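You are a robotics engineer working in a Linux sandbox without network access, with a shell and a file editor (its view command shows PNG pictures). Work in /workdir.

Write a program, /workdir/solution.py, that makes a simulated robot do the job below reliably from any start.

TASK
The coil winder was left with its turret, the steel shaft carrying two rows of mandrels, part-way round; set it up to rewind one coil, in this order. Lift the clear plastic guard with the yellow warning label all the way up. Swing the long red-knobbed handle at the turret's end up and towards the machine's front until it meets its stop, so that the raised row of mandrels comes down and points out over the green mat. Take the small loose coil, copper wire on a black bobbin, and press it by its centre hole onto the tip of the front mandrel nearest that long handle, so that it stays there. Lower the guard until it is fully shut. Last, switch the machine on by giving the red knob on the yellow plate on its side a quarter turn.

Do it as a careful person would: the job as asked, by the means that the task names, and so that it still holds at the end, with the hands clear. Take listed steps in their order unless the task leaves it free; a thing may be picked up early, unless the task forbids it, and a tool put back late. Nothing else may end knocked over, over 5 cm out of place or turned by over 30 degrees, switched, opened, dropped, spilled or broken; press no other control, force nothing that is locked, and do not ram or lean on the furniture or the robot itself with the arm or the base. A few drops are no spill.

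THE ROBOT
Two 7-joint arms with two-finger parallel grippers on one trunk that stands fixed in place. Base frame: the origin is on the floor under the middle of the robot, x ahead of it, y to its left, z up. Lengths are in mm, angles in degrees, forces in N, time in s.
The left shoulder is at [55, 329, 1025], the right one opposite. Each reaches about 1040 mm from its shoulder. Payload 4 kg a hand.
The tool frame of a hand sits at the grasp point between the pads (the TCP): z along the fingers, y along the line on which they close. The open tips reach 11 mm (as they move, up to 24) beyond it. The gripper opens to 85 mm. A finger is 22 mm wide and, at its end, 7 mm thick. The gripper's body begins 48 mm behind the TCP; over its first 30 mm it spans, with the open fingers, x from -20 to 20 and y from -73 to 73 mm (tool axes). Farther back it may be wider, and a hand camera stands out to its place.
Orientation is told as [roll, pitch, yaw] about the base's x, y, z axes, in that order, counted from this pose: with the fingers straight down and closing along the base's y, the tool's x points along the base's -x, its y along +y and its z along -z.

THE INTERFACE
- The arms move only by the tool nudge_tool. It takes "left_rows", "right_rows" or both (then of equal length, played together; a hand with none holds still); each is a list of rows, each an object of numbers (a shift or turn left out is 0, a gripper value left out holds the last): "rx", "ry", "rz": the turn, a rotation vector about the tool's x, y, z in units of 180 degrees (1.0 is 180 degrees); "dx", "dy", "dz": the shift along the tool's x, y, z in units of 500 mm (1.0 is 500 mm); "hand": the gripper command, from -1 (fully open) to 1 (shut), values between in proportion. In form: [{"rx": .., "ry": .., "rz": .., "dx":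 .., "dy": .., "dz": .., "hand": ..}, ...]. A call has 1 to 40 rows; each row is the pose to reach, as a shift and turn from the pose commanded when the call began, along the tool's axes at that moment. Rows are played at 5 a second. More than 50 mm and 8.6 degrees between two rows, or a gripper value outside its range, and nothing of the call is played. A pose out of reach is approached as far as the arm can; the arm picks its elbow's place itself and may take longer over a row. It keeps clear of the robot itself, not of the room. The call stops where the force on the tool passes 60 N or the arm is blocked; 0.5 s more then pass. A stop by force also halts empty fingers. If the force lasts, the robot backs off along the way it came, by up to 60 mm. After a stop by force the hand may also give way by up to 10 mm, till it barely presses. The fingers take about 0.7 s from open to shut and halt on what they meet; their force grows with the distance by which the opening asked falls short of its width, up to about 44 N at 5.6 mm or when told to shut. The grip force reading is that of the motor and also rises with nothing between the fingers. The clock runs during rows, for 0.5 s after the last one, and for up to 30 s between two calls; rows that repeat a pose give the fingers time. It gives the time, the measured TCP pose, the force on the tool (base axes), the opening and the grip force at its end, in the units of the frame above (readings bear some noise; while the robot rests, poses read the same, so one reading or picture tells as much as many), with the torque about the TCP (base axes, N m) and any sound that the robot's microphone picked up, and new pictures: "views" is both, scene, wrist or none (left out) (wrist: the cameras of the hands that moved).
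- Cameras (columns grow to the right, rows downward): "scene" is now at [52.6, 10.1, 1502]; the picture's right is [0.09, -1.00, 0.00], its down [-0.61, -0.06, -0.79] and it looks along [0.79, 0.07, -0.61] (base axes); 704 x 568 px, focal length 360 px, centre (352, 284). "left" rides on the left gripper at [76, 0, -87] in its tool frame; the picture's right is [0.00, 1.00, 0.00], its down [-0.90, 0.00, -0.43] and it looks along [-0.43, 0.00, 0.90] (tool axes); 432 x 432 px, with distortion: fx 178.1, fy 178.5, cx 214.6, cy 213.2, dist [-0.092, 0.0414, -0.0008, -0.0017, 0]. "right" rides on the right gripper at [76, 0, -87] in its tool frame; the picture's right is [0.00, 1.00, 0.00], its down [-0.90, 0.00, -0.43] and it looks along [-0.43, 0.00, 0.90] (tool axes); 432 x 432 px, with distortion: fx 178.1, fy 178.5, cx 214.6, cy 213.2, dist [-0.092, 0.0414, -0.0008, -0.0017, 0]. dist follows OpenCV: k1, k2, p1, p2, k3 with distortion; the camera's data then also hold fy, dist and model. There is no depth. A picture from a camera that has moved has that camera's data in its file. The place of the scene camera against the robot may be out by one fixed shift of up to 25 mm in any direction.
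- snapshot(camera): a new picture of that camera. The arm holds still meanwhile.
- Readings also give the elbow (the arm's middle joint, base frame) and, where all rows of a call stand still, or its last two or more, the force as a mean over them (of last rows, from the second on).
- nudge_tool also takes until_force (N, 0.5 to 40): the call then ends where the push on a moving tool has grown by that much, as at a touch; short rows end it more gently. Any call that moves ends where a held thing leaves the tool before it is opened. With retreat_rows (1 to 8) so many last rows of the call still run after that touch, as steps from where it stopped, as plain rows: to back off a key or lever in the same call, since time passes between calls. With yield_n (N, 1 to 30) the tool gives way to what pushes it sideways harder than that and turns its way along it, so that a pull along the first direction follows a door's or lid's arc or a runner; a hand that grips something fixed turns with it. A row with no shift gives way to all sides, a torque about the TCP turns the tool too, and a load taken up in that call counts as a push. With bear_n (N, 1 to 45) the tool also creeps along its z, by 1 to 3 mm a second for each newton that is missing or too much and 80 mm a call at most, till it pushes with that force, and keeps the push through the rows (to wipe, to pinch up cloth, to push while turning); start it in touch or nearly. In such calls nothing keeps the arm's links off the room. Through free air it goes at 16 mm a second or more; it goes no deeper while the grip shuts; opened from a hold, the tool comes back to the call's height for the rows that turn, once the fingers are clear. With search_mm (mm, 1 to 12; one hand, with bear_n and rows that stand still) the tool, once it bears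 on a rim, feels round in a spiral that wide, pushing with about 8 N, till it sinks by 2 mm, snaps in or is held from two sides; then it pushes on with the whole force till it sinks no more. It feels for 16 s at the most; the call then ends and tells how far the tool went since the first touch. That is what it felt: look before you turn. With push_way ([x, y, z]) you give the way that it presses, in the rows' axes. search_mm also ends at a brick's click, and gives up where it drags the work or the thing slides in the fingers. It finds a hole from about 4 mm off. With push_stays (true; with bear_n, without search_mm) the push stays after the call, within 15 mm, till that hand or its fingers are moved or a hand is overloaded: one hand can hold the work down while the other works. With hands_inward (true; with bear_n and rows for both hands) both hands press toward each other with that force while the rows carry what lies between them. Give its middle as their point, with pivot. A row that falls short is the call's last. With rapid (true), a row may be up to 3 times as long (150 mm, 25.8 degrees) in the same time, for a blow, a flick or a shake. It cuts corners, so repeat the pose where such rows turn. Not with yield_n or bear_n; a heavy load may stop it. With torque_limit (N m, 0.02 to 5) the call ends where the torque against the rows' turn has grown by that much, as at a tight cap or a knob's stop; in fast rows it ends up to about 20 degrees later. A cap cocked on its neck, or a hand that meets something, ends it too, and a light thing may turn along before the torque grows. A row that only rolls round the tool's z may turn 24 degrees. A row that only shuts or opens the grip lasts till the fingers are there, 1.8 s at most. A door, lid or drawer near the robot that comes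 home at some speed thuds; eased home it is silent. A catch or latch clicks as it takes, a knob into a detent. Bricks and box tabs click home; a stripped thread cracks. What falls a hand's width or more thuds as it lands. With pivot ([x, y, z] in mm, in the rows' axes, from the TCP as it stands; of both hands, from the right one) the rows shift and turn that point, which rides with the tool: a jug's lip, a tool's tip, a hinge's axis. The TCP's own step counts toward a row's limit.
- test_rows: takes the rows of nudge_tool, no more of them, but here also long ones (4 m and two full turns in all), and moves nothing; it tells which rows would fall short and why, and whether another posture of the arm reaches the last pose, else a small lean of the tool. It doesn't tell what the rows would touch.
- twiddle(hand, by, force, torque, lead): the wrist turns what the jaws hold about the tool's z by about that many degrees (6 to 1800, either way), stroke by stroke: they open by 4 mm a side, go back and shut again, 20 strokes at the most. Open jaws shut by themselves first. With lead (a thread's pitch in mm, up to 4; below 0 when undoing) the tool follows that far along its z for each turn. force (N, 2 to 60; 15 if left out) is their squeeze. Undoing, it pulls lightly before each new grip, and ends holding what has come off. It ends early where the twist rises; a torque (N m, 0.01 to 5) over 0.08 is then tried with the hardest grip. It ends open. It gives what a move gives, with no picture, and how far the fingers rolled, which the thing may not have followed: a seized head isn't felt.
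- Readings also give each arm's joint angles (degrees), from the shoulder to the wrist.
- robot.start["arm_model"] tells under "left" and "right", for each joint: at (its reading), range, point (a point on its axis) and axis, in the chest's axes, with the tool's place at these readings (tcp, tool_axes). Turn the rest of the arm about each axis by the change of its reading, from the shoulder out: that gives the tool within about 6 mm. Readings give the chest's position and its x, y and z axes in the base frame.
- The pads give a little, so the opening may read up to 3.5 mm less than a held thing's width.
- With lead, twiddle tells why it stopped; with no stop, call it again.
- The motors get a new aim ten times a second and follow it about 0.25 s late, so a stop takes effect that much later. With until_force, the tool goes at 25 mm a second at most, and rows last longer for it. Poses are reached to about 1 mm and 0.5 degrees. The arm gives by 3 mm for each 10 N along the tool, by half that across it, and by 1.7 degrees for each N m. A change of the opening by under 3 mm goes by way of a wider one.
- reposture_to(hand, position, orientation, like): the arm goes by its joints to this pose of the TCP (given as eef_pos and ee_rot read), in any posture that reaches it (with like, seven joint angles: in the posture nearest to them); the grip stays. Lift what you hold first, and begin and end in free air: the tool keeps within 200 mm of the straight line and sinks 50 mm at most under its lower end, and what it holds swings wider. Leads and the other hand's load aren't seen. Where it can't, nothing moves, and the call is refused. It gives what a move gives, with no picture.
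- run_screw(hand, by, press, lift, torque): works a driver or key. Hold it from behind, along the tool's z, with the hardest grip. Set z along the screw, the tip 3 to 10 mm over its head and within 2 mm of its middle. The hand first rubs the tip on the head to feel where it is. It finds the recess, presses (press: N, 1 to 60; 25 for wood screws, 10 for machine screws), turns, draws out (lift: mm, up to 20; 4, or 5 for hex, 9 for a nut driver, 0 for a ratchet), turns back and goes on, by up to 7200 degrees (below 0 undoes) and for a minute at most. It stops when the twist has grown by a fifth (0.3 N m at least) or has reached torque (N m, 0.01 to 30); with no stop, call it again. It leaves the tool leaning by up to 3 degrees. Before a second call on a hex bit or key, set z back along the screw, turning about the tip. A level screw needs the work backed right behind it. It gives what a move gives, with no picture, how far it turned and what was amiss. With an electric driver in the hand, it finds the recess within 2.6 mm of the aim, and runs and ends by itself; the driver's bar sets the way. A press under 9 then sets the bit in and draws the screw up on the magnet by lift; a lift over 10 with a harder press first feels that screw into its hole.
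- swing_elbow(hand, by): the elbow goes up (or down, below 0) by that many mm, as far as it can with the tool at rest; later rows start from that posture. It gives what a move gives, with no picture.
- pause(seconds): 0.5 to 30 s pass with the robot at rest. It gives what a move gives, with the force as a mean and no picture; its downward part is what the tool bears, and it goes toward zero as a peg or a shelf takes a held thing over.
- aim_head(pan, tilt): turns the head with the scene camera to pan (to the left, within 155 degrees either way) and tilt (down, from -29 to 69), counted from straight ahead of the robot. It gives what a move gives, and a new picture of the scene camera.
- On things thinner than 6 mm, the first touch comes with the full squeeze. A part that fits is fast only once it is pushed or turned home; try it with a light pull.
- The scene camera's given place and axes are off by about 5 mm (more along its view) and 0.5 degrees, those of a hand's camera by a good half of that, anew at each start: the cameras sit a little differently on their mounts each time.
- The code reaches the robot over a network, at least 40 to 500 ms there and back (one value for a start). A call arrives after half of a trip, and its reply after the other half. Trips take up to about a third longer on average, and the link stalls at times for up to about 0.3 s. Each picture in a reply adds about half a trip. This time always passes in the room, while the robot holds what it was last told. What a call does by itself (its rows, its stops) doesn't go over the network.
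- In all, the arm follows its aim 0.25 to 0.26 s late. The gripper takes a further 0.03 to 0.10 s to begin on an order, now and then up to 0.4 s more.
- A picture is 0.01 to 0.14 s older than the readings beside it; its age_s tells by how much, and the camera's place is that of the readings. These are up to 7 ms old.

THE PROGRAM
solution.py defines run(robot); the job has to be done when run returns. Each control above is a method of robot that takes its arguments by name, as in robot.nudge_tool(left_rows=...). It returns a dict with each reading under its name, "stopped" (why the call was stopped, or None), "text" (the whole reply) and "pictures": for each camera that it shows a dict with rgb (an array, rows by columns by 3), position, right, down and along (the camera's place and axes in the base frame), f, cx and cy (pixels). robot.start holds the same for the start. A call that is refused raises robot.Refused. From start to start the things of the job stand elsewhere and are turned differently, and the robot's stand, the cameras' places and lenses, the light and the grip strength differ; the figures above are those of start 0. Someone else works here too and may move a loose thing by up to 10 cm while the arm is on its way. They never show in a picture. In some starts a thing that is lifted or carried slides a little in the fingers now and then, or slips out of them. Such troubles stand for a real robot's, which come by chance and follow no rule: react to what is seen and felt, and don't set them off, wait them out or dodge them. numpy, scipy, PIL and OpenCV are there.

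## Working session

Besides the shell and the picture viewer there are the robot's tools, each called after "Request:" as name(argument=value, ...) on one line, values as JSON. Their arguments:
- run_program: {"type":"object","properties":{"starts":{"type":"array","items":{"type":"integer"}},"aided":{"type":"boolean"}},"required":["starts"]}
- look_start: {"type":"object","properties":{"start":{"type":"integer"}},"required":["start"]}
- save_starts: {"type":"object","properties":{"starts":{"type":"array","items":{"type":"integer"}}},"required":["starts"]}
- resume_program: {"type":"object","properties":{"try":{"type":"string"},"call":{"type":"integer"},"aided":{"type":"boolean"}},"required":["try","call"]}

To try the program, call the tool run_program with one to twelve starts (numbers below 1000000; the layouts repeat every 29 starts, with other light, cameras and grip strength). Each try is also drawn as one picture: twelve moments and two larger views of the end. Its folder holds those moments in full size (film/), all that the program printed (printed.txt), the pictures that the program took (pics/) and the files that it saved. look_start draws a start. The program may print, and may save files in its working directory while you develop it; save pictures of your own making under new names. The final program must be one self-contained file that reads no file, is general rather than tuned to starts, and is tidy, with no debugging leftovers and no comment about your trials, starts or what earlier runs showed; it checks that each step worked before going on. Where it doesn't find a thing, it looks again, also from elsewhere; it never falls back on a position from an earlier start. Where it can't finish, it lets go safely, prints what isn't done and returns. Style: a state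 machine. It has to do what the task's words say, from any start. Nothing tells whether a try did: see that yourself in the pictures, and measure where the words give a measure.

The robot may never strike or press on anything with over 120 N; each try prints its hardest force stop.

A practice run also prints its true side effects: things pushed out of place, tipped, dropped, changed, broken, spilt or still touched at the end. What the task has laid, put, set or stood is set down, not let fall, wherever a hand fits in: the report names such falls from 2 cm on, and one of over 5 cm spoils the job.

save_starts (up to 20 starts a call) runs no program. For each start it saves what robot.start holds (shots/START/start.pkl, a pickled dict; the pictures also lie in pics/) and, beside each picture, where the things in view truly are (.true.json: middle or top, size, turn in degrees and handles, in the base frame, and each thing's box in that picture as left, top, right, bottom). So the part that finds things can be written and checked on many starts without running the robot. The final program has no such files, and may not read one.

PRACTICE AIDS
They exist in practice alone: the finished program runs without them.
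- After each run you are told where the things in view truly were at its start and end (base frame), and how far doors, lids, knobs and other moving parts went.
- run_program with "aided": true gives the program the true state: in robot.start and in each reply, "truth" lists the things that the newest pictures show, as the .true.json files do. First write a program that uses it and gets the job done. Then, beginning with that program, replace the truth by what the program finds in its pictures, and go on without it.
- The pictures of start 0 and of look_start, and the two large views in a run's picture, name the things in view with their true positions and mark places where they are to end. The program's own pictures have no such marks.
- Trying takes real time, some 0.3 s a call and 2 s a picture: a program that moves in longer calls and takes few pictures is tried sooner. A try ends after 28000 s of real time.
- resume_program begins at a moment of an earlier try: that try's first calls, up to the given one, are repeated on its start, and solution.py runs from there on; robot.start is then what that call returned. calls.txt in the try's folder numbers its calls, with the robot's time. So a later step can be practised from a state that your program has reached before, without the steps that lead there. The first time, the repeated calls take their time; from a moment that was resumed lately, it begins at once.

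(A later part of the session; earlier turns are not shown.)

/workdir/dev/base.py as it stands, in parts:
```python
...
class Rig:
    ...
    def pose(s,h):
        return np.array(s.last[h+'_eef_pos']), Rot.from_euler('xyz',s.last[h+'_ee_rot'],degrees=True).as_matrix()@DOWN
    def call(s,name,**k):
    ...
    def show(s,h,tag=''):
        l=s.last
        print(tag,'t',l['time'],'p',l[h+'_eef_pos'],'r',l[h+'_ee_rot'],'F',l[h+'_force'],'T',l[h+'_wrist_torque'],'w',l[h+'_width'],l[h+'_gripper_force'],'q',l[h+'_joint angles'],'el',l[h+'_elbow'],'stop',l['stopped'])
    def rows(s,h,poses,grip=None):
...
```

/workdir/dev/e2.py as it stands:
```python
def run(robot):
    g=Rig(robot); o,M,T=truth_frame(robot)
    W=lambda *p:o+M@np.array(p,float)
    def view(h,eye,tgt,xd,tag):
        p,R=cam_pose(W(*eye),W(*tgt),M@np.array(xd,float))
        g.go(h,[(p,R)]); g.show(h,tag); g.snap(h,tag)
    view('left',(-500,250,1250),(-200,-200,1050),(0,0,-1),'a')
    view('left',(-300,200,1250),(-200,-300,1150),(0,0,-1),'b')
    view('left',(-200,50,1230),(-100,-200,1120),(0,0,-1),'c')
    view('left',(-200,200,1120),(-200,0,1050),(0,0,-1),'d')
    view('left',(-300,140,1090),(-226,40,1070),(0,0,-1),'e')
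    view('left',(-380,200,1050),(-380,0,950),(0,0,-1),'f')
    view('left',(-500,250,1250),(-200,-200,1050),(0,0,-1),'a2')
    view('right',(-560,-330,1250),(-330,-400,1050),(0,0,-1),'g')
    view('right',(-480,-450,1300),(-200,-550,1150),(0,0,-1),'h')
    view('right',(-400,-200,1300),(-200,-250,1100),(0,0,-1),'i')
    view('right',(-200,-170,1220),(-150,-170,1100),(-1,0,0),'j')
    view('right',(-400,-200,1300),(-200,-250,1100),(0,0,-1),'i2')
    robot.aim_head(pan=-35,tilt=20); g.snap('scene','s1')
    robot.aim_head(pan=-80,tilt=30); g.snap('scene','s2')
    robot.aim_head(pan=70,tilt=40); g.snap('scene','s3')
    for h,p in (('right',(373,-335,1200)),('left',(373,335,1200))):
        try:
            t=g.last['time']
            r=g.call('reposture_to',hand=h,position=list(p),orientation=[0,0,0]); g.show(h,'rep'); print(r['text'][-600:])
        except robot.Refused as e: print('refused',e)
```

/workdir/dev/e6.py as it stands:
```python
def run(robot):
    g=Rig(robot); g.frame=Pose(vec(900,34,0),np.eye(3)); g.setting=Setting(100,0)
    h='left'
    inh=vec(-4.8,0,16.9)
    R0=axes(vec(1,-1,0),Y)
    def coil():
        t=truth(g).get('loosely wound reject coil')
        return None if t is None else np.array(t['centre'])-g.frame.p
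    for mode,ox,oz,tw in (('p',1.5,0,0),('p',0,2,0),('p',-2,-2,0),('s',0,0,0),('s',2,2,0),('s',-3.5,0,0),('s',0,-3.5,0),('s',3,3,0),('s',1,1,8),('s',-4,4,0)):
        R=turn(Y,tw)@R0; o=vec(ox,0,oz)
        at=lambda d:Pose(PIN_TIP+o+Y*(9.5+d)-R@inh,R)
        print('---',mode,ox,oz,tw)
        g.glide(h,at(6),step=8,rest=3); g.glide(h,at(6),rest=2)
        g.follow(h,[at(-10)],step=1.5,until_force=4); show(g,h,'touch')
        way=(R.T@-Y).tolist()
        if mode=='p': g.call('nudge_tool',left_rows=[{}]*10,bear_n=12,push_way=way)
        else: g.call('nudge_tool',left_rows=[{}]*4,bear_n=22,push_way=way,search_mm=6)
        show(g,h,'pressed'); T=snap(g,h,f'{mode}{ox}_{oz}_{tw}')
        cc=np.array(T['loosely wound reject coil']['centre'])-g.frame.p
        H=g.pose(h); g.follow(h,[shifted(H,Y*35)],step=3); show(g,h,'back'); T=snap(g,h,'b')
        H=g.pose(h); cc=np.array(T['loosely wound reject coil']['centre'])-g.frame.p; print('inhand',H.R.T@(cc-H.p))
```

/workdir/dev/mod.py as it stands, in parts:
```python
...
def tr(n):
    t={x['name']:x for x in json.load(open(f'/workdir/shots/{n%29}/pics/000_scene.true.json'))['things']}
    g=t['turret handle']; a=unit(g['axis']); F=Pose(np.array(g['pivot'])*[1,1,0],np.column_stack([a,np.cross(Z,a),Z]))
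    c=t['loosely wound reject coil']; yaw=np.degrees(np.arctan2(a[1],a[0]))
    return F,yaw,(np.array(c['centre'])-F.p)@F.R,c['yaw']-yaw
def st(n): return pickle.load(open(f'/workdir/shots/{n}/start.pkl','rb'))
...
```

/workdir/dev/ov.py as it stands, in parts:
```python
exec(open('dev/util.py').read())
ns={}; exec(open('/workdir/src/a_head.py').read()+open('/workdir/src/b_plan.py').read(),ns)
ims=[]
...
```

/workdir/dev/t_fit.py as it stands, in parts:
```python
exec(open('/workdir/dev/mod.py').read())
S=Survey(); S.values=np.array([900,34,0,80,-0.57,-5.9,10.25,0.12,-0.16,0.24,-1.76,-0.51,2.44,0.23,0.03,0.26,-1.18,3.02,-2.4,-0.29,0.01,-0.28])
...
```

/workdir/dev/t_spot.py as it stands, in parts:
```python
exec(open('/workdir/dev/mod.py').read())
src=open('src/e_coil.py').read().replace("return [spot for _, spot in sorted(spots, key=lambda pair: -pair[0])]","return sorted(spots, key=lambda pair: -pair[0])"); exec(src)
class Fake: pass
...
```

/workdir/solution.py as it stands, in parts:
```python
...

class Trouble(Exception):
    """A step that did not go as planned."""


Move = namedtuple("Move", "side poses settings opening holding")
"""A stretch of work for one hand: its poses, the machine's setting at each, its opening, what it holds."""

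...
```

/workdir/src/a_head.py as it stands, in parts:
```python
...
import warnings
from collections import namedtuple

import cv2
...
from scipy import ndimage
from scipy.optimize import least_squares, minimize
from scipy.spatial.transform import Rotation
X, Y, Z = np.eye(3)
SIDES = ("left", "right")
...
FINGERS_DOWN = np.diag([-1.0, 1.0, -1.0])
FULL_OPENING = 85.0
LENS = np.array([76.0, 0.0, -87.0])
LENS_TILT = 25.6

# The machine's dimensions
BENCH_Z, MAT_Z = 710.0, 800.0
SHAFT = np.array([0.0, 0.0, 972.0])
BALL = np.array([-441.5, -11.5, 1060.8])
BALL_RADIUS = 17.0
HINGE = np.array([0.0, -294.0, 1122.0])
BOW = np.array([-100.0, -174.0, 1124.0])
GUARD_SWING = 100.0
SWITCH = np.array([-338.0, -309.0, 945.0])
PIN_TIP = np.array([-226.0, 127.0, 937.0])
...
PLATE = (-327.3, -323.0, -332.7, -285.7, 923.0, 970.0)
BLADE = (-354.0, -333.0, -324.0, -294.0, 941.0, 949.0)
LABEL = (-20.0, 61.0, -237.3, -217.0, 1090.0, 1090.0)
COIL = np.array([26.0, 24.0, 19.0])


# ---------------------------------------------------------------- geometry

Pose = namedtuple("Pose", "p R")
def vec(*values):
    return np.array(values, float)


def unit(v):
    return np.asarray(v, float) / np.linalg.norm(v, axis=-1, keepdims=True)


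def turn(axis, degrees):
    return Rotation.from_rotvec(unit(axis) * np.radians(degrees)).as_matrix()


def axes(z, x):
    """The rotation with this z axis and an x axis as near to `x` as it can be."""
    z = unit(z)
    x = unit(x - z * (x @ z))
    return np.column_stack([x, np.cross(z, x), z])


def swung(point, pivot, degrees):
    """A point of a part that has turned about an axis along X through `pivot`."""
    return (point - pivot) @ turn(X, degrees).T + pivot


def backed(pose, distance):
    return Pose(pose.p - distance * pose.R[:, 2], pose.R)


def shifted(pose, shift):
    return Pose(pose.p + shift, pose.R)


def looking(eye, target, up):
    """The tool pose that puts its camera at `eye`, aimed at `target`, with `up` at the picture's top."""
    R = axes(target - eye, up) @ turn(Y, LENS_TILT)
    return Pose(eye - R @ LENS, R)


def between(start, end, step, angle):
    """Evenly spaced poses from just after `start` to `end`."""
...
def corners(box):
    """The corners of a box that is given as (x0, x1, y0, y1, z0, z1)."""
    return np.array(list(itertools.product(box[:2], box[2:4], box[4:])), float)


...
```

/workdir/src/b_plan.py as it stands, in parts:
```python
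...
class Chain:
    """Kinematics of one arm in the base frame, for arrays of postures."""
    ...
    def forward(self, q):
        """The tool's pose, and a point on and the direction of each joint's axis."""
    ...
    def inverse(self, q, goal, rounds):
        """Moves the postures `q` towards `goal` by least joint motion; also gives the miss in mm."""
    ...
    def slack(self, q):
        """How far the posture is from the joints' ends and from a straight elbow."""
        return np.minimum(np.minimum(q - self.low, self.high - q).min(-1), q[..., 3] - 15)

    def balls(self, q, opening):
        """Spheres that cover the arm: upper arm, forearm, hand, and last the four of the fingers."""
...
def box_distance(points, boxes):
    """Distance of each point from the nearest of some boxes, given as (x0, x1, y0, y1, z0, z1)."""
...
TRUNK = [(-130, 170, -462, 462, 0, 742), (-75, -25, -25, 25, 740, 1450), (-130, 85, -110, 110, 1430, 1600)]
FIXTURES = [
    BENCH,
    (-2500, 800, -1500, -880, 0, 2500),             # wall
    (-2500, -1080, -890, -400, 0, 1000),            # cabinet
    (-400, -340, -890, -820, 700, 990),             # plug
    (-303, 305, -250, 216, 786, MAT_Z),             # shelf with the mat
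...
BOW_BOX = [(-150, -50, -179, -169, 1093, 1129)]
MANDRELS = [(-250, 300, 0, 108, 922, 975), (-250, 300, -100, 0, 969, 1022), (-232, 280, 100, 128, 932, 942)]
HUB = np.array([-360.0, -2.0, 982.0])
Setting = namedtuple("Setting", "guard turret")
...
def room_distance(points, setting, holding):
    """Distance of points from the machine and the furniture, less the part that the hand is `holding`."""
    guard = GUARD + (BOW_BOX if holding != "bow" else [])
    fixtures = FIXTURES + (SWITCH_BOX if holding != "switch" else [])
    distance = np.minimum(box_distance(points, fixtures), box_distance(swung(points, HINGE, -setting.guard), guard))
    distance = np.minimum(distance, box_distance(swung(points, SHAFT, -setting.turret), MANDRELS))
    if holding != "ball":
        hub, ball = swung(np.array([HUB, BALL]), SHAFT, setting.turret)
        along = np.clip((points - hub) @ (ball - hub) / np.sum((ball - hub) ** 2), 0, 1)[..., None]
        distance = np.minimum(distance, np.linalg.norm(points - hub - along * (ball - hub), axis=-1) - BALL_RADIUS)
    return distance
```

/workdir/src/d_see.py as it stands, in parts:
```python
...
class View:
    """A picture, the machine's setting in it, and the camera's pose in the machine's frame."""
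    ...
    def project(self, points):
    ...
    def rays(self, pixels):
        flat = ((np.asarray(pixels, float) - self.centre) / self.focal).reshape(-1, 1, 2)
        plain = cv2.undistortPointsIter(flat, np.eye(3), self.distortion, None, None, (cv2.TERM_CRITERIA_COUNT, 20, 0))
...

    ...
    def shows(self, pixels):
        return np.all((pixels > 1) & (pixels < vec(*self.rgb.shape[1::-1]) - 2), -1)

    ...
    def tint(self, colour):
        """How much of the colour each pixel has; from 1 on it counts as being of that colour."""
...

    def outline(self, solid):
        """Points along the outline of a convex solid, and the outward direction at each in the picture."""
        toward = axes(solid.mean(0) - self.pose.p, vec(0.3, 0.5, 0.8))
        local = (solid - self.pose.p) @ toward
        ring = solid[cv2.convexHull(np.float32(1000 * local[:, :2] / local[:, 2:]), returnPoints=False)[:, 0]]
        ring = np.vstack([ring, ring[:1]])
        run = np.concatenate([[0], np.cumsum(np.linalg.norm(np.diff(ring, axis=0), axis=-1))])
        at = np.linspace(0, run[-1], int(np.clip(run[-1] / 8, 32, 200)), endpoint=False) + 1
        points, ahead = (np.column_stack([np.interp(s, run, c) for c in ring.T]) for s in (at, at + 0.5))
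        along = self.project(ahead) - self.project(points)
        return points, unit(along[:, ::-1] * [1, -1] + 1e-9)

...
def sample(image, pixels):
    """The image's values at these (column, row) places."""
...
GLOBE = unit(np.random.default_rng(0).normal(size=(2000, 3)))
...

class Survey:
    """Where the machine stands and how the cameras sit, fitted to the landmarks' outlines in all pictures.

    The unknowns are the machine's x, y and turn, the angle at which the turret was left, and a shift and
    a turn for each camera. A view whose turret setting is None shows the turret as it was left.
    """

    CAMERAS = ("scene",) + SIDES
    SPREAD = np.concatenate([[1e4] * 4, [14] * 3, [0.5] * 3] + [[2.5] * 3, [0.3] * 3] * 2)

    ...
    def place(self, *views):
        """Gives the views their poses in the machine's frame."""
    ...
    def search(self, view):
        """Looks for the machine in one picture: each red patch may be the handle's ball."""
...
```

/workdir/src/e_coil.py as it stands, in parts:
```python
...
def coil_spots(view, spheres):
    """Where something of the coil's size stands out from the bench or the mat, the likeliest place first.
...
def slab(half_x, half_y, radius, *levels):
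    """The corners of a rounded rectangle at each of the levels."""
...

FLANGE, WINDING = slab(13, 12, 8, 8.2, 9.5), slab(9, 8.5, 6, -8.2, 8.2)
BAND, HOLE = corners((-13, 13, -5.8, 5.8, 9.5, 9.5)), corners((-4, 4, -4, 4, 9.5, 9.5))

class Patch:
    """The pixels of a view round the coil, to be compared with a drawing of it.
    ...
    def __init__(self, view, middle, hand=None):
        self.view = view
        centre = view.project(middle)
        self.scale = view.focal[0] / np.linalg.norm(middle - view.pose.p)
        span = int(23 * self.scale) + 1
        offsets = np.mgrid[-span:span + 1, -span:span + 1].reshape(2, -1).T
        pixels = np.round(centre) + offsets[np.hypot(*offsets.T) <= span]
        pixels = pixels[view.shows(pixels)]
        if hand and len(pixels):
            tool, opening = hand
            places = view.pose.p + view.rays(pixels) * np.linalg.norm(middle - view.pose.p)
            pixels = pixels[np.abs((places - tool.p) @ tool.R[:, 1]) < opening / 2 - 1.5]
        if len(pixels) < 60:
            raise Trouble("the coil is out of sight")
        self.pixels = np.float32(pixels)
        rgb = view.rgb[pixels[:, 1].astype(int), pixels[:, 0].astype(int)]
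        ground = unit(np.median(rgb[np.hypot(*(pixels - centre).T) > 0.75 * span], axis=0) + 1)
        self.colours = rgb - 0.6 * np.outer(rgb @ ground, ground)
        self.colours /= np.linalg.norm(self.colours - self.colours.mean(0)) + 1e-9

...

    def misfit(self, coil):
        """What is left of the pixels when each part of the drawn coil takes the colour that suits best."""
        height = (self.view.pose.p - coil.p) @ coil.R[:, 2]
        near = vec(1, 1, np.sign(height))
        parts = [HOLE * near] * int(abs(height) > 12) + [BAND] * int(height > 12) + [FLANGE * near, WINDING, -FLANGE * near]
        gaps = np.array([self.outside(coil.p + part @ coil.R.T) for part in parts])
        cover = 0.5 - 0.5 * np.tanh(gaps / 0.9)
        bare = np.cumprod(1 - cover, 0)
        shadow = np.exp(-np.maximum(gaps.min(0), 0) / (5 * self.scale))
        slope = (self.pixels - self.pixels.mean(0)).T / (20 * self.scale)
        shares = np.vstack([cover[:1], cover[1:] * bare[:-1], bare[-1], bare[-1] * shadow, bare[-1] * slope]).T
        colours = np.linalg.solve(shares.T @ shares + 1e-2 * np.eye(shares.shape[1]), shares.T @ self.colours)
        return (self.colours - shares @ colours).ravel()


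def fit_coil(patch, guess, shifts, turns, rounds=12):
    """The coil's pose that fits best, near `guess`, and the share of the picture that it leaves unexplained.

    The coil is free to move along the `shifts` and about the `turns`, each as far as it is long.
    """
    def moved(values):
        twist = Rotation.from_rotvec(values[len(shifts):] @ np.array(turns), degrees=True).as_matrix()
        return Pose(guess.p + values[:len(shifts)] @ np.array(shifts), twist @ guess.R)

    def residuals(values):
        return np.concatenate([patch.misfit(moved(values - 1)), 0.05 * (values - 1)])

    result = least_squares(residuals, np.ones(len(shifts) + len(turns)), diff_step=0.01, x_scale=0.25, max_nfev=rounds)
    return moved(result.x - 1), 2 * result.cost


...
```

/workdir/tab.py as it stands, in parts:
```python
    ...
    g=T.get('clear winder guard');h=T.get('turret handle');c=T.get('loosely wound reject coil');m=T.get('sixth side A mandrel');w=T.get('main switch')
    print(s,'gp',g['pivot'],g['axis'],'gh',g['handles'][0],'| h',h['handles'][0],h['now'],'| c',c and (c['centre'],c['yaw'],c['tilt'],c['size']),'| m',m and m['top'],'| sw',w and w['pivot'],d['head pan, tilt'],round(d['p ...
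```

View /workdir/v/m.png

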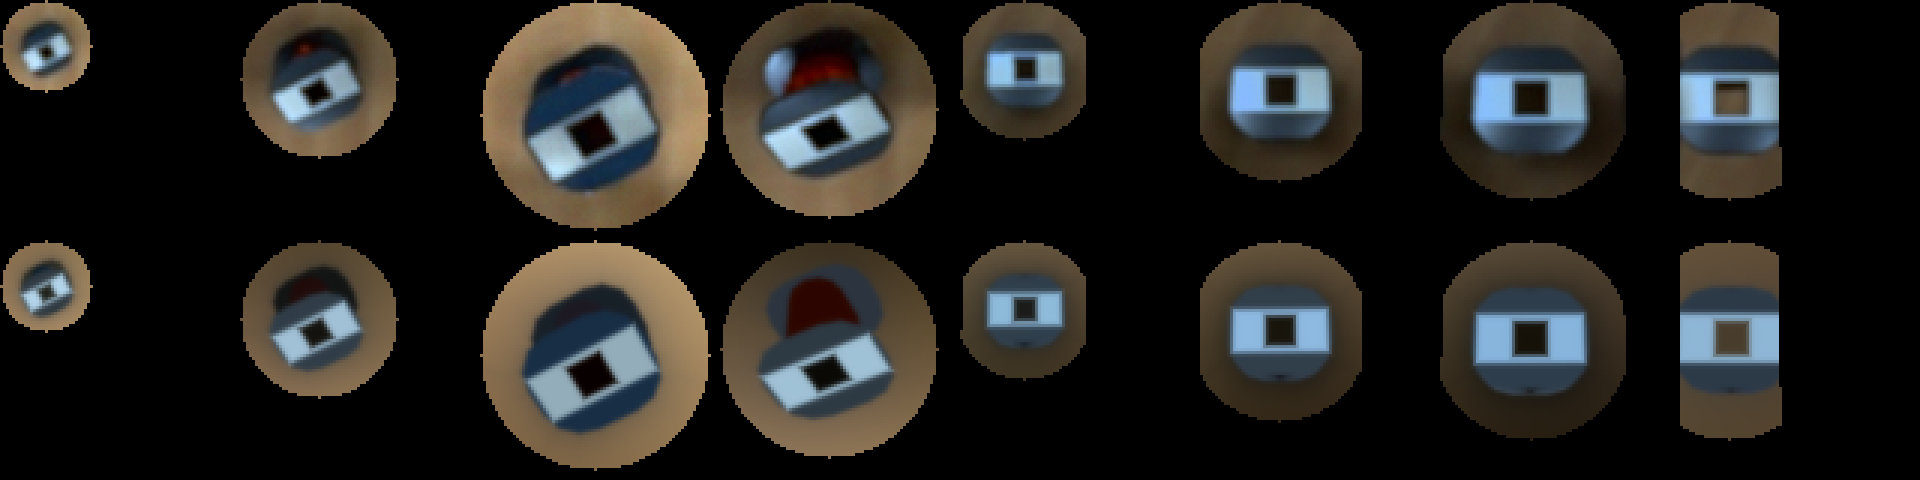

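```bash
cd /workdir; python3 - <<'E'
s=open('src/e_coil.py').read()
s=s.replace('''FLANGE, WINDING = slab(13, 12, 8, 8.2, 9.5), slab(9, 8.5, 6, -8.2, 8.2)
BAND, HOLE = corners((-13, 13, -5.8, 5.8, 9.5, 9.5)), corners((-4, 4, -4, 4, 9.5, 9.5))''','''FLANGE, WINDING = slab(12.75, 11.4, 8.4, 8.6, 9.6), slab(8.8, 8.5, 6, -8.6, 8.6)
BAND, HOLE = corners((-12, 12, -5.35, 5.35, 9.6, 9.6)), corners((-3.75, 3.75, -3.75, 3.75, 9.6, 9.6))''')
s=s.replace("view.rays(pixels) * np.linalg.norm(middle - view.pose.p)","view.rays(pixels) * np.linalg.norm(LENS)")
s=s.replace("bare[-1] * slope]).T","bare[-1] * slope,\n                            bare[-1] * slope ** 2]).T")
a=s.index("    def misfit")
b=s.index("def fit_coil")
s=s[:b].rstrip()+'''

    def refine(self, guess, shifts, turns):
        """The pose near `guess` that fits best, and the share of the picture that it leaves unexplained.

        The coil is free to move along the `shifts` and about the `turns`, by about as much as each is long.
        """
        def moved(values):
            twist = Rotation.from_rotvec(values[len(shifts):] @ np.array(turns), degrees=True).as_matrix()
            return Pose(guess.p + values[:len(shifts)] @ np.array(shifts), twist @ guess.R)

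        def residuals(values):
            return np.concatenate([self.misfit(moved(values - 1)), 0.05 * (values - 1)])

        result = least_squares(residuals, np.ones(len(shifts) + len(turns)), diff_step=0.01, x_scale=0.1, max_nfev=15)
        return moved(result.x - 1), 2 * result.cost

    def fit(self, guesses, offsets, shifts, turns):
        """The best fit of all, when each of the guesses is tried at each of the offsets."""
        def cost(coil):
            return np.sum(self.misfit(coil) ** 2)

        starts = [min((shifted(guess, offset) for offset in offsets), key=cost) for guess in guesses]
        return min((self.refine(start, shifts, turns) for start in sorted(starts, key=cost)[:8]), key=lambda fit: fit[1])


NEARBY = [vec(x, y, 0) for x in range(-6, 7, 3) for y in range(-6, 7, 3)]
ON_A_LEVEL = ([15 * X, 15 * Y], [40 * Z])


def resting_coil(view, spot):
    """The pose of a coil that stands or lies near `spot` on a level surface, and the misfit."""
    guesses = []
    for R, period in ((np.eye(3), 180), (turn(X, 180), 180), (turn(X, 90), 360), (turn(Y, 90), 360)):
        middle = spot + Z * (np.abs(R[2]) @ COIL) / 2
        guesses += [Pose(middle, turn(Z, bearing) @ R) for bearing in range(0, period, 20)]
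    return Patch(view, spot + 12 * Z).fit(guesses, NEARBY, *ON_A_LEVEL)


def held_coil(view, tool, opening, guess):
    """The pose of a coil between the fingers, where it may have slid from `guess`, and the misfit."""
    closing = tool.R[:, 1]
    across = unit(np.cross(closing, guess.p - view.pose.p))
    toward = np.cross(across, closing)
    offsets = [s * across for s in range(-10, 11, 2)]
    return Patch(view, guess.p, (tool, opening)).fit([guess], offsets, [15 * across, 3 * toward, 1.5 * closing],
                                                     [3 * closing, 15 * toward])
'''
open('src/e_coil.py','w').write(s)

s=open('src/a_head.py').read()
s=s.replace("COIL = np.array([26.0, 24.0, 19.0])","COIL = np.array([25.6, 23.4, 19.0])")
s=s.replace("BOW = np.array([-100.0, -174.0, 1124.0])","BOW = np.array([-137.0, -174.0, 1124.0])")
s=s.replace("SWITCH = np.array([-338.0, -309.0, 945.0])","SWITCH = np.array([-335.0, -309.0, 945.0])")
s=s.replace("BLADE = (-354.0, -333.0, -324.0, -294.0, 941.0, 949.0)\n","")
s=s.replace("LENS_TILT = 25.6\n","LENS_TILT = 25.6\nFINGERTIP = 22.0\nPAD_HALF_WIDTH = 11.0\n")
s=s.replace("from scipy.optimize import least_squares, minimize","from scipy.optimize import least_squares")
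s=s.replace('''# ---------------------------------------------------------------- geometry
''','''class Trouble(Exception):
    """A step that did not go as planned."""


# ---------------------------------------------------------------- geometry
''')
open('src/a_head.py','w').write(s)

s=open('src/b_plan.py').read()
s=s.replace("MANDRELS = [(-250, 300, 0, 108, 922, 975), (-250, 300, -100, 0, 969, 1022), (-232, 280, 100, 128, 932, 942)]",
"MANDRELS = [(-245, 300, 0, 108, 922, 975), (-250, 300, -128, 0, 969, 1022), (-140, 280, 100, 128, 932, 942)]\nPIN_BOX = [(-240, -212, 100, 128, 923, 951)]")
s=s.replace("    distance = np.minimum(distance, box_distance(swung(points, SHAFT, -setting.turret), MANDRELS))",
"    distance = np.minimum(distance, box_distance(swung(points, SHAFT, -setting.turret), mandrels))")
s=s.replace('''    fixtures = FIXTURES + (''','''    mandrels = MANDRELS + (PIN_BOX if holding != "coil" else [])
    fixtures = FIXTURES + (''')
open('src/b_plan.py','w').write(s)

s=open('src/d_see.py').read()
s=s.replace('''class Survey:''','''def gauge(views, colour, points, pivot, angles):
    """The angle to which a coloured part has turned about `pivot`, or None where the views don't show it."""
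    places = np.array([swung(points, pivot, angle) for angle in angles])
    fills = np.array([view.fill(colour, places) for view in views])
    total = fills.sum(0)
    if fills[:, np.argmax(total)].max() < 0.5:
        return None
    weights = np.maximum(total - 0.8 * total.max() - 0.2 * total.min(), 0)
    patches = ndimage.label(weights > 0)[0]
    return np.average(angles, weights=weights * (patches == patches[np.argmax(total)]))


class Survey:''')
s=s.replace('''    def outline(self, solid):''','''    def fill(self, colour, points):
        """For each set of points, the share that has the colour."""
        pixels = self.project(points)
        return np.mean(np.clip(2 * sample(self.tint(colour), pixels) - 1, 0, 1) * self.shows(pixels), -1)

    def outline(self, solid):''')
open('src/d_see.py','w').write(s)
E
cat > src/c_rig.py <<'E'


Move = namedtuple("Move", "side way_in work way_out opening holding settings", defaults=(FULL_OPENING, None, None))
"""A stretch of work for one hand: three lists of poses, its opening, what it holds, the settings it works through."""


class Rig:
    """The robot as seen from the machine's frame, with motions that keep clear of the room."""

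    def __init__(self, robot):
        self.robot, self.state = robot, robot.start
        self.chains = {side: Chain(robot.start, side) for side in SIDES}
        self.frame = Pose(np.zeros(3), np.eye(3))
        self.setting = Setting(guard=0.0, turret=0.0)
        self.refused = {side: [] for side in SIDES}
        self.random = np.random.default_rng(1)

    # Readings

    def call(self, control, **arguments):
        self.state = getattr(self.robot, control)(**arguments)
        return self.state["stopped"]

    def to_base(self, pose):
        return Pose(pose.p @ self.frame.R.T + self.frame.p, self.frame.R @ pose.R)

    def to_machine(self, pose):
        return Pose((pose.p - self.frame.p) @ self.frame.R, self.frame.R.T @ pose.R)

    def pose(self, side):
        R = Rotation.from_euler("xyz", self.state[side + "_ee_rot"], degrees=True).as_matrix() @ FINGERS_DOWN
        return self.to_machine(Pose(np.array(self.state[side + "_eef_pos"]), R))

    def joints(self, side):
        return np.array(self.state[side + "_joint angles"], float)

    def force(self, side):
        return np.array(self.state[side + "_force"]) @ self.frame.R

    def opening(self, side):
        return self.state[side + "_width"]

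    def spheres(self):
        """The middles and radii of spheres that cover both arms."""
        centres, radii = zip(*(self.chains[side].balls(self.joints(side), self.opening(side)) for side in SIDES))
        return (np.vstack(centres) - self.frame.p) @ self.frame.R, np.concatenate(radii)

    # Planning

    def clearance(self, side, q, setting, opening, holding=None):
        """For each posture, the gap to the room and the gap to the robot's own body."""
        other = SIDES[1 - SIDES.index(side)]
        centres, radii = self.chains[side].balls(q, opening)
        room = room_distance((centres - self.frame.p) @ self.frame.R, setting, holding) - radii
        room[:, -4:] += 10 if holding else 0
        posts = {s: (x - 42, x + 42, y - 42, y + 42, 740, 1060) for s in SIDES for x, y, _ in self.chains[s].points[:1]}
        far, far_radii = self.chains[other].balls(self.joints(other), self.opening(other))
        body = [box_distance(centres, TRUNK + [posts[other]]) - radii,
                box_distance(centres[:, 8:], [posts[side]]) - radii[8:],
                (np.linalg.norm(centres[:, 13:, None] - centres[:, None, :6], axis=-1) - radii[:6]).min(-1) - radii[13:],
                (np.linalg.norm(centres[:, :, None] - far, axis=-1) - far_radii).min(-1) - radii]
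        body += [5 * np.abs(q - posture).max(-1, keepdims=True) - 50 for posture in self.refused[side]]
        return room.min(-1), np.concatenate(body, -1).min(-1)

    def stages(self, move):
        """Closely spaced poses all along a move, each with the machine's setting at that moment."""
        settings = move.settings or [self.setting] * len(move.work)
        settings = settings[:1] * len(move.way_in) + settings + settings[-1:] * len(move.way_out)
        poses = move.way_in + move.work + move.way_out
        yield poses[0], settings[0]
        for start, end, setting in zip(poses, poses[1:], settings[1:]):
            yield from ((pose, setting) for pose in between(start, end, 30, 12))

    def rate(self, move):
        """The merit of a move, which is how many mm there are to spare all along, and the posture to begin in."""
        chain, now, stages = self.chains[move.side], self.joints(move.side), list(self.stages(move))
        seeds = np.vstack([now, 0.8 * self.random.uniform(chain.low, chain.high, (120, 7))])
        q, miss = chain.inverse(seeds, self.to_base(stages[0][0]), 22)
        first = q = q[miss < 0.5]
        merit, comfort = np.full((2, len(q)), np.inf)
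        for pose, setting in stages:
            if not len(q):
                break
            before, (q, miss) = q, chain.inverse(q, self.to_base(pose), 3)
            room, body = self.clearance(move.side, q, setting, move.opening, move.holding)
            ease = np.minimum(np.minimum(body - 15, 3 * chain.slack(q)), 2 * (40 - np.abs(q - before).max(-1)))
            merit, comfort = np.minimum(merit, np.minimum(room, ease)), np.minimum(comfort, ease)
            keep = (miss < 1) & (merit > 0)
            first, q, merit, comfort = first[keep], q[keep], merit[keep], comfort[keep]
        if not len(q):
            return 0.0, None
        best = np.argmax(np.minimum(merit, 40) + 0.2 * np.minimum(comfort, 75) - 0.03 * np.abs(first - now).max(-1))
        return merit[best], first[best]

    def choose(self, ways, as_move, enough):
        """The first of the ways whose move has `enough` to spare, or else the best; with the posture to begin in."""
        best = (0.0, None, None)
        for way in ways:
            merit, q = self.rate(as_move(way))
            if merit > best[0]:
                best = (merit, way, q)
            if merit >= enough:
                break
        if best[1] is None:
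            raise Trouble("the arms find no room for it")
        return best[1:]

    def route(self, side, goal, margin):
        """Postures to go through, by straight lines in joint space, from the present one to `goal`; or None."""
        chain, start, opening = self.chains[side], self.joints(side), self.opening(side)

        def gap(q):
            return np.minimum(*self.clearance(side, q, self.setting, opening))

        ends = np.array([start, goal])
        end_gaps = gap(ends)

        def free(a, b):
            q = np.linspace(a, b, int(np.abs(b - a).max() / 2) + 2)
            away = np.abs(q[:, None] - ends).max(-1)
            need = np.minimum(margin, (end_gaps - 3 + away * margin / 45).min(-1))
            return all(np.all(gap(q[part]) >= need[part]) for part in (np.s_[::6], np.s_[:]))

        trees = [[[start]], [[goal]]]
        for attempt in range(2500):
            grown, other = trees[attempt % 2], trees[1 - attempt % 2]
            if attempt:
                aim = start + self.random.random() * (goal - start) + self.random.normal(0, self.random.choice([15, 40, 100]), 7)
                aim = np.clip(aim, chain.low + 4, chain.high - 4)
                branch = min(grown, key=lambda b: np.abs(b[-1] - aim).sum())
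                step = aim - branch[-1]
                aim = branch[-1] + step * min(1, self.random.uniform(8, 70) / np.abs(step).max())
                if not free(branch[-1], aim):
                    continue
                grown.append(branch + [aim])
            near = min(other, key=lambda b: np.abs(b[-1] - grown[-1][-1]).sum())
            if free(grown[-1][-1], near[-1]):
                way = (grown[-1] + near[::-1])[::-1 if attempt % 2 else 1]
                break
        else:
            return None
        route, at = [start], 0
        while at < len(way) - 1:
            at = next(k for k in range(len(way) - 1, at, -1) if k == at + 1 or free(way[at], way[k]))
            route += list(np.linspace(route[-1], way[at], int(np.abs(way[at] - route[-1]).max() / 45) + 2)[1:])
        return route[1:]

    # Motions

    def reposture(self, side, q):
        """Goes straight to a posture nearby; tells whether the robot was willing to."""
        tool = self.chains[side].forward(q)[0]
        with warnings.catch_warnings():
            warnings.simplefilter("ignore")
            angles = Rotation.from_matrix(tool.R @ FINGERS_DOWN).as_euler("xyz", degrees=True)
        try:
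            stopped = self.call("reposture_to", hand=side, position=tool.p.tolist(), orientation=angles.tolist(), like=q.tolist())
        except self.robot.Refused:
            self.refused[side].append(q)
            return False
        if stopped:
            raise Trouble(f"the arm was stopped on its way: {stopped}")
        return True

    def travel(self, side, goal):
        """Takes the arm through free air to a posture."""
        for margin in (32, 26, 20, 16):
            route = self.route(side, goal, margin)
            if route and all(self.reposture(side, q) for q in route):
                return
        raise Trouble("the arm finds no way there")

    def follow(self, side, poses, step=20.0, angle=5.0, rest=2, **options):
        """Moves the tool through poses on straight lines; tells why it was stopped, if it was."""
        path = []
        for pose in poses:
            path += between(path[-1] if path else self.pose(side), pose, step, angle)
        path += path[-1:] * rest
        for first in range(0, len(path), 40):
            now, rows = self.pose(side), []
            for pose in path[first:first + 40]:
                shift = (pose.p - now.p) @ now.R / 500
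                twist = Rotation.from_matrix(now.R.T @ pose.R).as_rotvec() / np.pi
                rows.append(dict(zip(("dx", "dy", "dz", "rx", "ry", "rz"), [*shift.tolist(), *twist.tolist()])))
            if self.call("nudge_tool", **{side + "_rows": rows}, **options):
                break
        return self.state["stopped"]

    def glide(self, side, poses, **options):
        """Like `follow`, where nothing should be met and the last pose has to be reached."""
        stopped = self.follow(side, poses, **options)
        if stopped:
            raise Trouble(f"the hand was stopped: {stopped}")
        if np.linalg.norm(self.pose(side).p - poses[-1].p) > 8:
            raise Trouble("the hand fell short")

    def grip(self, side, opening):
        """Sets the fingers and tells the opening that they reach."""
        if abs(self.opening(side) - opening) > 2:
            self.call("nudge_tool", **{side + "_rows": [{"hand": 1 - 2 * opening / FULL_OPENING}] * 2})
        return self.opening(side)

    def place_hand(self, sides, poses, enough):
        """Takes a hand to the first of the poses at which there is room, and tells which hand it is."""
        moves = [Move(side, [], [pose], [], self.opening(side)) for side in sides for pose in poses]
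        move, q = self.choose(moves, lambda move: move, enough)
        self.travel(move.side, q)
        return move.side

    def park(self, side):
        """Folds an idle arm out to its own side."""
        shoulder, sign = self.chains[side].points[1], 1 if side == "left" else -1
        outs = [turn(Z, sign * bearing) @ X for bearing in (95, 120, 145, 70, 45)]
        poses = [self.to_machine(Pose(shoulder + 300 * out + 170 * Z, axes(-Z, -out))) for out in outs]
        if min(np.linalg.norm(pose.p - self.pose(side).p) for pose in poses) > 20:
            self.place_hand([side], poses, enough=70)
E
cat > src/f_ways.py <<'E'


# ---------------------------------------------------------------- ways to take hold

class Stroke:
    """A way for one hand to hold a part of the machine and swing it about an axis along X."""

    def __init__(self, side, pose_at, exit_at, opening, width, holding):
        self.side, self.pose_at, self.exit_at = side, pose_at, exit_at
        self.opening, self.width, self.holding = opening, width, holding

    def arc(self, start, end, step):
        return [self.pose_at(angle) for angle in np.linspace(start, end, int(abs(end - start) / step) + 2)]

    def move(self, start, end, setting_at):
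        work = self.arc(start, end, 7)
        settings = [setting_at(angle) for angle in np.linspace(start, end, len(work))]
        return Move(self.side, self.exit_at(start)[::-1], work, self.exit_at(end), self.opening, self.holding, settings)

    def angle(self, tool):
        """The angle of the part when the hand has this pose."""
        def distance(angle):
            pose = self.pose_at(angle)
            return np.sum((pose.p - tool.p) ** 2) + 100 * np.sum((pose.R - tool.R) ** 2)

        return min(np.arange(-20, 190, 0.5), key=distance)


def guard_stroke(side, dip):
    """The guard's bow, pinched from its near end."""
    R = axes(turn(Y, dip) @ X, -Z)

    def pose_at(angle):
        return backed(Pose(swung(BOW, HINGE, angle), turn(X, angle) @ R), 8)

    def exit_at(angle):
        free = backed(pose_at(angle), 40)
        return [free, shifted(free, vec(-110, 0, 0) + turn(X, angle) @ vec(0, 25, 30))]

    return Stroke(side, pose_at, exit_at, opening=28, width=10, holding="bow")


def turret_stroke(side, pointing, middle):
    """The handle's ball, gripped across the rod as that lies at the `middle` angle."""
    closing = np.cross(pointing, turn(X, middle) @ (HUB - BALL))
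    top = np.cross(closing, pointing)
    R = axes(pointing, top * np.sign(top[2]))

    def pose_at(angle):
        return backed(Pose(swung(BALL, SHAFT, angle), R), 5)

    return Stroke(side, pose_at, lambda angle: [backed(pose_at(angle), 70)], opening=58, width=34, holding="ball")


def switch_stroke(side, toward, lean, flip):
    """The switch's blade, by its faces or its ends; the fingers lean from its axis by `lean`, `toward` that way."""
    cos, sin = np.cos(np.radians(lean)), np.sin(np.radians(lean))
    R = axes(cos * X + sin * toward, flip * (cos * toward - sin * X))
    by_ends = abs(toward[2]) > 0.5
    middle = SWITCH - X * (9 * cos + PAD_HALF_WIDTH * sin)

    def pose_at(angle):
        return backed(Pose(middle, turn(X, angle) @ R), FINGERTIP - 9 + (0 if by_ends else 2))

    def exit_at(angle):
        return [shifted(backed(pose_at(angle), 35), -25 * X)]

    return Stroke(side, pose_at, exit_at, opening=48 if by_ends else 30, width=30 if by_ends else 8, holding="switch")


def guard_strokes():
    return [guard_stroke(side, dip) for side in ("right", "left") for dip in (38, 42, 34)]


def turret_strokes(start):
    directions = [vec(1, -0.3, -1), vec(1, 0, -0.5), vec(0.3, 0, -1), vec(1, -1, -1), vec(1, 0.6, -1)]
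    return [turret_stroke(side, pointing, start / 2) for side in SIDES for pointing in directions]


def switch_strokes():
    return [switch_stroke(side, toward, lean, flip) for lean in (0, 25, 45, 55, 62, 68, 74) for side in SIDES
            for toward in (-Y, -Z, Y, Z)[:4 if lean else 2] for flip in (1, -1)]


class Grasp(namedtuple("Grasp", "side axis sign tilt")):
    """A way to pinch the coil: across its `axis` (0 or 1), with the fingers tilted from the vertical."""

    OPENING = 44.0

    def frame(self, coil):
        """The level direction in which the fingers point, and the direction in which the coil goes onto the pin."""
        ahead = unit(np.cross(self.sign * coil.R[:, self.axis], Z))
        return ahead, -Z if abs(coil.R[2, 2]) > 0.5 else ahead

    def pose(self, coil):
        """The tool's pose: the pads lie across the trailing flange and end just above the surface."""
        ahead, lead = self.frame(coil)
        cos, sin = np.cos(np.radians(self.tilt)), np.sin(np.radians(self.tilt))
        R = axes(sin * ahead - cos * Z, cos * ahead + sin * Z)
        aim = coil.p - 9 * lead + (0 if lead[2] < -0.5 else 5) * Z
        floor = coil.p[2] - np.abs(coil.R[2]) @ COIL / 2
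        return backed(Pose(aim, R), FINGERTIP - (aim[2] - floor - 1.8 - PAD_HALF_WIDTH * sin) / cos)

    def way_in(self, coil):
        above = shifted(self.pose(coil), 12 * Z)
        return [backed(above, 70), above]


def grasps(coil, tilts):
    """The ways to pinch a resting coil, those that point along X first."""
    found = [Grasp(side, axis, sign, tilt) for side in SIDES for tilt in tilts for axis in (0, 1) for sign in (1, -1)
             if abs(coil.R[2, axis]) < 0.5]
    return sorted(found, key=lambda grasp: (grasp.side, tilts.index(grasp.tilt) * 0.3 - grasp.frame(coil)[0][0]))


def in_hand(tool, coil):
    """The coil's pose in the tool's frame."""
    return Pose((coil.p - tool.p) @ tool.R, tool.R.T @ coil.R)


def in_room(tool, held):
    return Pose(tool.p + tool.R @ held.p, tool.R @ held.R)


def at_pin(held, attitude, gap):
    """The tool's pose that holds the coil in this attitude, `gap` mm in front of the pin's tip."""
    R = attitude @ held.R.T
    return Pose(PIN_TIP + Y * (COIL[2] / 2 + gap) - R @ held.p, R)


class Delivery(namedtuple("Delivery", "grasp roll")):
    """A way to take the coil from where it rests to the pin; `roll` is where the fingers' closing line ends up."""

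    def attitude(self, coil):
        lead, closing = self.grasp.frame(coil)[1], self.grasp.pose(coil).R[:, 1]
        return np.round(axes(-Y, self.roll) @ axes(lead, closing).T @ coil.R)

    def move(self, coil):
        tool, way_in = self.grasp.pose(coil), self.grasp.way_in(coil)
        near, seated = (at_pin(in_hand(tool, coil), self.attitude(coil), gap) for gap in (30, -COIL[2]))
        lifted = shifted(way_in[0], Z * np.clip(850 - way_in[0].p[2], 0, 60))
        work = [tool, *way_in[::-1], lifted, shifted(near, vec(-30, 50, 0)), near]
        return Move(self.grasp.side, way_in, work, [seated], Grasp.OPENING, "coil")


class Shift(namedtuple("Shift", "grasp place")):
    """A way to take the coil to a roomier place on the bench, turned so that the fingers point along X."""

    def move(self, coil):
        tool, way_in = self.grasp.pose(coil), self.grasp.way_in(coil)
        spin = axes(Z, X) @ axes(Z, self.grasp.frame(coil)[0]).T
        there = Pose(vec(*self.place, BENCH_Z + np.abs(coil.R[2]) @ COIL / 2), spin @ coil.R)
        way_out = self.grasp.way_in(there)
        level = shifted(way_out[0], Z * (way_in[0].p[2] - way_out[0].p[2]))
        work = [tool, *way_in[::-1], level, *way_out]
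        return Move(self.grasp.side, way_in, work, [self.grasp.pose(there), *way_out[::-1]], Grasp.OPENING, "coil")
E
cat > src/g_job.py <<'E'


# ---------------------------------------------------------------- the job

class State(Enum):
    FIND_MACHINE = "finding the machine"
    SIZE_UP = "measuring where the machine stands"
    RAISE_GUARD = "lifting the guard"
    SWING_TURRET = "swinging the turret to its stop"
    FIND_COIL = "finding the coil"
    TAKE_COIL = "taking the coil"
    PRESS_COIL = "pressing the coil onto the mandrel"
    SHUT_GUARD = "shutting the guard"
    SWITCH_ON = "switching the machine on"
    LOOK_OVER = "checking the result"
    DONE = "done"


class Job:
    """The state machine. Each state's method checks its own result and returns the next state."""

    TRIES = {State.FIND_COIL: 4, State.TAKE_COIL: 8, State.PRESS_COIL: 4}
    AFTER_TROUBLE = {State.TAKE_COIL: State.FIND_COIL, State.PRESS_COIL: State.FIND_COIL}
    GOOD_FIT = 0.33

    def __init__(self, robot):
        self.robot, self.rig, self.survey = robot, Rig(robot), Survey()
        self.turret_moved, self.switch = False, 0.0
        self.coil = self.delivery = self.carry = self.attitude = self.held = None
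        self.shifts = 0

    def run(self):
        state, failures = State.FIND_MACHINE, Counter()
        while state is not State.DONE:
            try:
                state = getattr(self, state.name.lower())()
            except (Trouble, self.robot.Refused) as trouble:
                print(f"Trouble with {state.value}: {trouble}")
                failures[state] += 1
                if failures[state] >= self.TRIES.get(state, 3):
                    return self.give_up(state)
                state = self.AFTER_TROUBLE.get(state, state)
        print("Done: the turret is at its stop, the coil on its mandrel, the guard shut and the machine on.")

    def give_up(self, state):
        if state is not State.FIND_MACHINE:
            for side in SIDES:
                with suppress(Trouble, self.robot.Refused):
                    self.rig.park(side)
        left = list(State)[list(State).index(state):-1]
        print("Not done: " + "; ".join(step.value for step in left) + ".")

    # Looking

    def view(self, camera, picture=None):
        picture = picture or self.robot.snapshot(camera=camera)["pictures"][camera]
        view = View(camera, picture, self.rig.setting if self.turret_moved else self.rig.setting._replace(turret=None))
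        self.survey.place(view)
        return view

    def learn(self, *views, reaches=(6, 3)):
        """Adds views to the survey."""
        self.survey.views += views
        self.survey.fit(reaches)
        self.rig.frame = self.survey.frame
        if not self.turret_moved:
            self.rig.setting = self.rig.setting._replace(turret=self.survey.turret)

    def stand_back(self):
        """Takes both arms out of the way, and gives the view from the head."""
        for side in SIDES[::-1]:
            self.rig.park(side)
        return self.view("scene")

    def look_at(self, target, offsets, enough=35):
        """A view of a point, from the first of these offsets at which a hand finds room."""
        ups = [X, vec(1, -1, 0), vec(1, 1, 0), -Y, Y, -X]
        poses = [looking(target + offset, target, up + 0.5 * Z) for offset in offsets for up in ups]
        return self.view(self.rig.place_hand(SIDES, poses, enough))

    def angle_of(self, part, views):
        """Reads the angle of the guard, the turret or the switch from views, and from close by if they fail."""
        colour, points, pivot, angles = DIALS[part]
        angle = gauge(views, colour, points, pivot, angles)
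        if angle is None:
            closer = self.look_at(points.mean(0), [vec(-220, 120, 160), vec(-260, 0, 80), vec(-120, 60, 260)])
            angle = gauge([closer, self.stand_back()], colour, points, pivot, angles)
        if angle is None:
            raise Trouble(f"the {part} is not to be seen")
        return angle

    @staticmethod
    def coil_is_on(view):
        return view.fill("copper", PIN_TIP - 9 * Y + 5 * GLOBE[:40]) > 0.4

    # The machine

    def find_machine(self):
        pan, tilt = self.rig.state["head pan, tilt"]
        for aim in ((pan, tilt), (0, 40), (-45, 40), (45, 40), (-90, 40), (90, 40)):
            if aim != (pan, tilt):
                self.rig.call("aim_head", pan=aim[0], tilt=aim[1])
            scene = self.view("scene")
            if self.survey.search(scene):
                self.survey.views = []
                self.learn(scene, reaches=(30, 15, 6))
                self.learn(*(self.view(side) for side in SIDES), reaches=(35, 25, 15, 8, 4, 3))
                if sum(count >= 12 for count in self.survey.seen.values()) >= 3:
                    return State.SIZE_UP
        raise Trouble("the machine is not to be seen")

    def size_up(self):
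        self.rig.park("right")
        ball = swung(BALL, SHAFT, self.rig.setting.turret)
        for offset in (vec(-130, 90, 150), vec(-40, 160, 170), vec(-170, 0, 110)):
            self.learn(self.look_at(ball + vec(40, 0, -20), [offset, 1.3 * offset]), reaches=(10, 5, 3))
            if self.survey.doubt[:2].max() < 1.6:
                return State.RAISE_GUARD
        raise Trouble("the pictures don't agree well enough")

    def swing(self, part, strokes, start, end, overshoot):
        """Takes hold of a part, swings it against its stop at `end`, lets go, and tells the angle that is seen then."""
        rig = self.rig

        def setting_at(angle):
            return rig.setting._replace(**{part: angle}) if part in Setting._fields else rig.setting

        stroke, q = rig.choose(strokes, lambda way: way.move(start, end, setting_at), enough=ROOM[part])
        side, sign = stroke.side, np.sign(end - start)
        rig.grip(side, stroke.opening)
        rig.travel(side, q)
        self.learn(self.view(side))
        angle = start
        try:
            rig.glide(side, stroke.exit_at(start)[::-1] + [stroke.pose_at(start)], step=12, rest=3)
            if abs(rig.grip(side, 0) - stroke.width) > 4:
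                raise Trouble(f"the fingers missed the {stroke.holding}")
            self.turret_moved |= part == "turret"
            for _ in range(3):
                slow = end - sign * min(10, abs(end - angle))
                rig.follow(side, stroke.arc(angle, slow, 3.7)[1:] + stroke.arc(slow, end + sign * overshoot, 1.6)[1:])
                angle = stroke.angle(rig.pose(side))
                if sign * (angle - end) > -1.5:
                    break
            else:
                if part == "guard" and angle < GUARD_SWING - 10:
                    rig.follow(side, stroke.arc(angle, 0, 3))
                    angle = stroke.angle(rig.pose(side))
                raise Trouble(f"the {part} did not reach its stop")
        finally:
            rig.setting = setting_at(float(np.clip(angle, *sorted((start, end)))))
            rig.grip(side, stroke.opening)
            rig.follow(side, stroke.exit_at(angle), step=12)
        close = self.view(side)
        seen = self.angle_of(part, [close, self.stand_back()])
        if abs(seen - end) > SLACK[part]:
            rig.setting = setting_at(seen)
            raise Trouble(f"the {part} is at {seen:.0f} degrees")
        rig.setting = setting_at(end)
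        close.setting = setting_at(end) if self.turret_moved else setting_at(end)._replace(turret=None)
        self.learn(close)

    def raise_guard(self):
        self.stand_back()
        self.swing("guard", guard_strokes(), self.rig.setting.guard, GUARD_SWING, overshoot=4)
        return State.SWING_TURRET

    def swing_turret(self):
        self.stand_back()
        start = self.rig.setting.turret
        self.swing("turret", turret_strokes(start), start, 0.0, overshoot=6)
        return State.FIND_COIL

    def shut_guard(self):
        self.stand_back()
        self.swing("guard", guard_strokes(), self.rig.setting.guard, 0.0, overshoot=3)
        return State.SWITCH_ON

    def switch_on(self):
        start = self.angle_of("switch", [self.stand_back()])
        self.swing("switch", switch_strokes(), 0.0 if start < SLACK["switch"] else start, 90.0, overshoot=6)
        return State.LOOK_OVER

    def look_over(self):
        scene = self.stand_back()
        for part, angle in (("guard", 0), ("turret", 0), ("switch", 90)):
            if abs(self.angle_of(part, [scene]) - angle) > SLACK[part]:
                raise Trouble(f"the {part} has moved")
        if not self.coil_is_on(scene):
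            raise Trouble("the coil is not on its mandrel")
        return State.DONE

    # The coil

    def inspect(self, spot):
        """Looks down on a spot, and again where the coil turns out to be; tells whether it was found."""
        for _ in range(3):
            view = self.look_at(spot, [vec(-30, 0, 190), vec(-50, 30, 220), vec(-60, 60, 280)], enough=25)
            self.learn(view)
            spots = [near for near in coil_spots(view, self.rig.spheres()) if np.linalg.norm(near - spot) < 170]
            fits = [resting_coil(view, near) for near in spots[:3]]
            if not fits:
                return False
            coil, misfit = min(fits, key=lambda fit: fit[1])
            if np.linalg.norm((coil.p - spot)[:2]) < 45:
                self.coil = coil
                return misfit < self.GOOD_FIT
            spot = vec(*coil.p[:2], MAT_Z if coil.p[2] > MAT_Z else BENCH_Z)
        return False

    def overviews(self):
        scene = self.stand_back()
        yield scene
        for target in (vec(-300, 250, BENCH_Z), vec(-150, 170, MAT_Z), vec(-150, 420, BENCH_Z), vec(-370, -60, BENCH_Z)):
            with suppress(Trouble):
                yield self.look_at(target, [vec(-120, 120, 300), vec(-200, 100, 300)])

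    def find_coil(self):
        if self.held is not None:
            self.put_back()
        for view in self.overviews():
            if view.camera == "scene" and self.coil_is_on(view):
                return State.SHUT_GUARD
            for spot in coil_spots(view, self.rig.spheres())[:2]:
                with suppress(Trouble):
                    if self.inspect(spot):
                        return State.TAKE_COIL
        raise Trouble("the coil is not to be seen")

    def track(self, side):
        """Makes sure that the coil is still where it was seen, and takes its pose from this closer view."""
        patch = Patch(self.view(side), self.coil.p, (self.rig.pose(side), self.rig.opening(side)))
        coil, misfit = patch.fit([self.coil], NEARBY, *ON_A_LEVEL)
        if misfit > self.GOOD_FIT or np.linalg.norm(coil.p - self.coil.p) > 7:
            raise Trouble("the coil is no longer where it was")
        self.coil = coil

    def pick(self, way, q):
        """Pinches the coil and lifts it clear; gives the rest of the way."""
        rig, grasp, side = self.rig, way.grasp, way.grasp.side
        rig.grip(side, Grasp.OPENING)
        rig.travel(side, q)
        self.track(side)
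        try:
            rig.glide(side, grasp.way_in(self.coil), step=12)
            self.track(side)
            rig.glide(side, grasp.way_in(self.coil)[1:], rest=1)
            rig.glide(side, [grasp.pose(self.coil)], step=4)
            if not self.is_coil(rig.grip(side, 0)):
                raise Trouble("the fingers missed the coil")
        except Trouble:
            rig.grip(side, Grasp.OPENING)
            rig.follow(side, grasp.way_in(self.coil)[::-1], step=12)
            raise
        tool, move = rig.pose(side), way.move(self.coil)
        self.held = in_hand(tool, self.coil)
        self.held.p[1] = 0
        self.carry = move._replace(work=move.work[:1])
        return move

    @staticmethod
    def is_coil(opening):
        return COIL[1] - 3.5 < opening < COIL[0] + 3

    def check_grip(self):
        if not self.is_coil(self.rig.opening(self.carry.side)):
            self.held = None
            raise Trouble("the coil slipped out of the fingers")

    def take_along(self, poses):
        """Carries the coil through poses, and notes them as the way back."""
        for pose in poses:
            try:
                self.rig.glide(self.carry.side, [pose], step=16, rest=1)
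            finally:
                self.check_grip()
            self.carry.work.append(pose)

    def set_down(self, above, rest):
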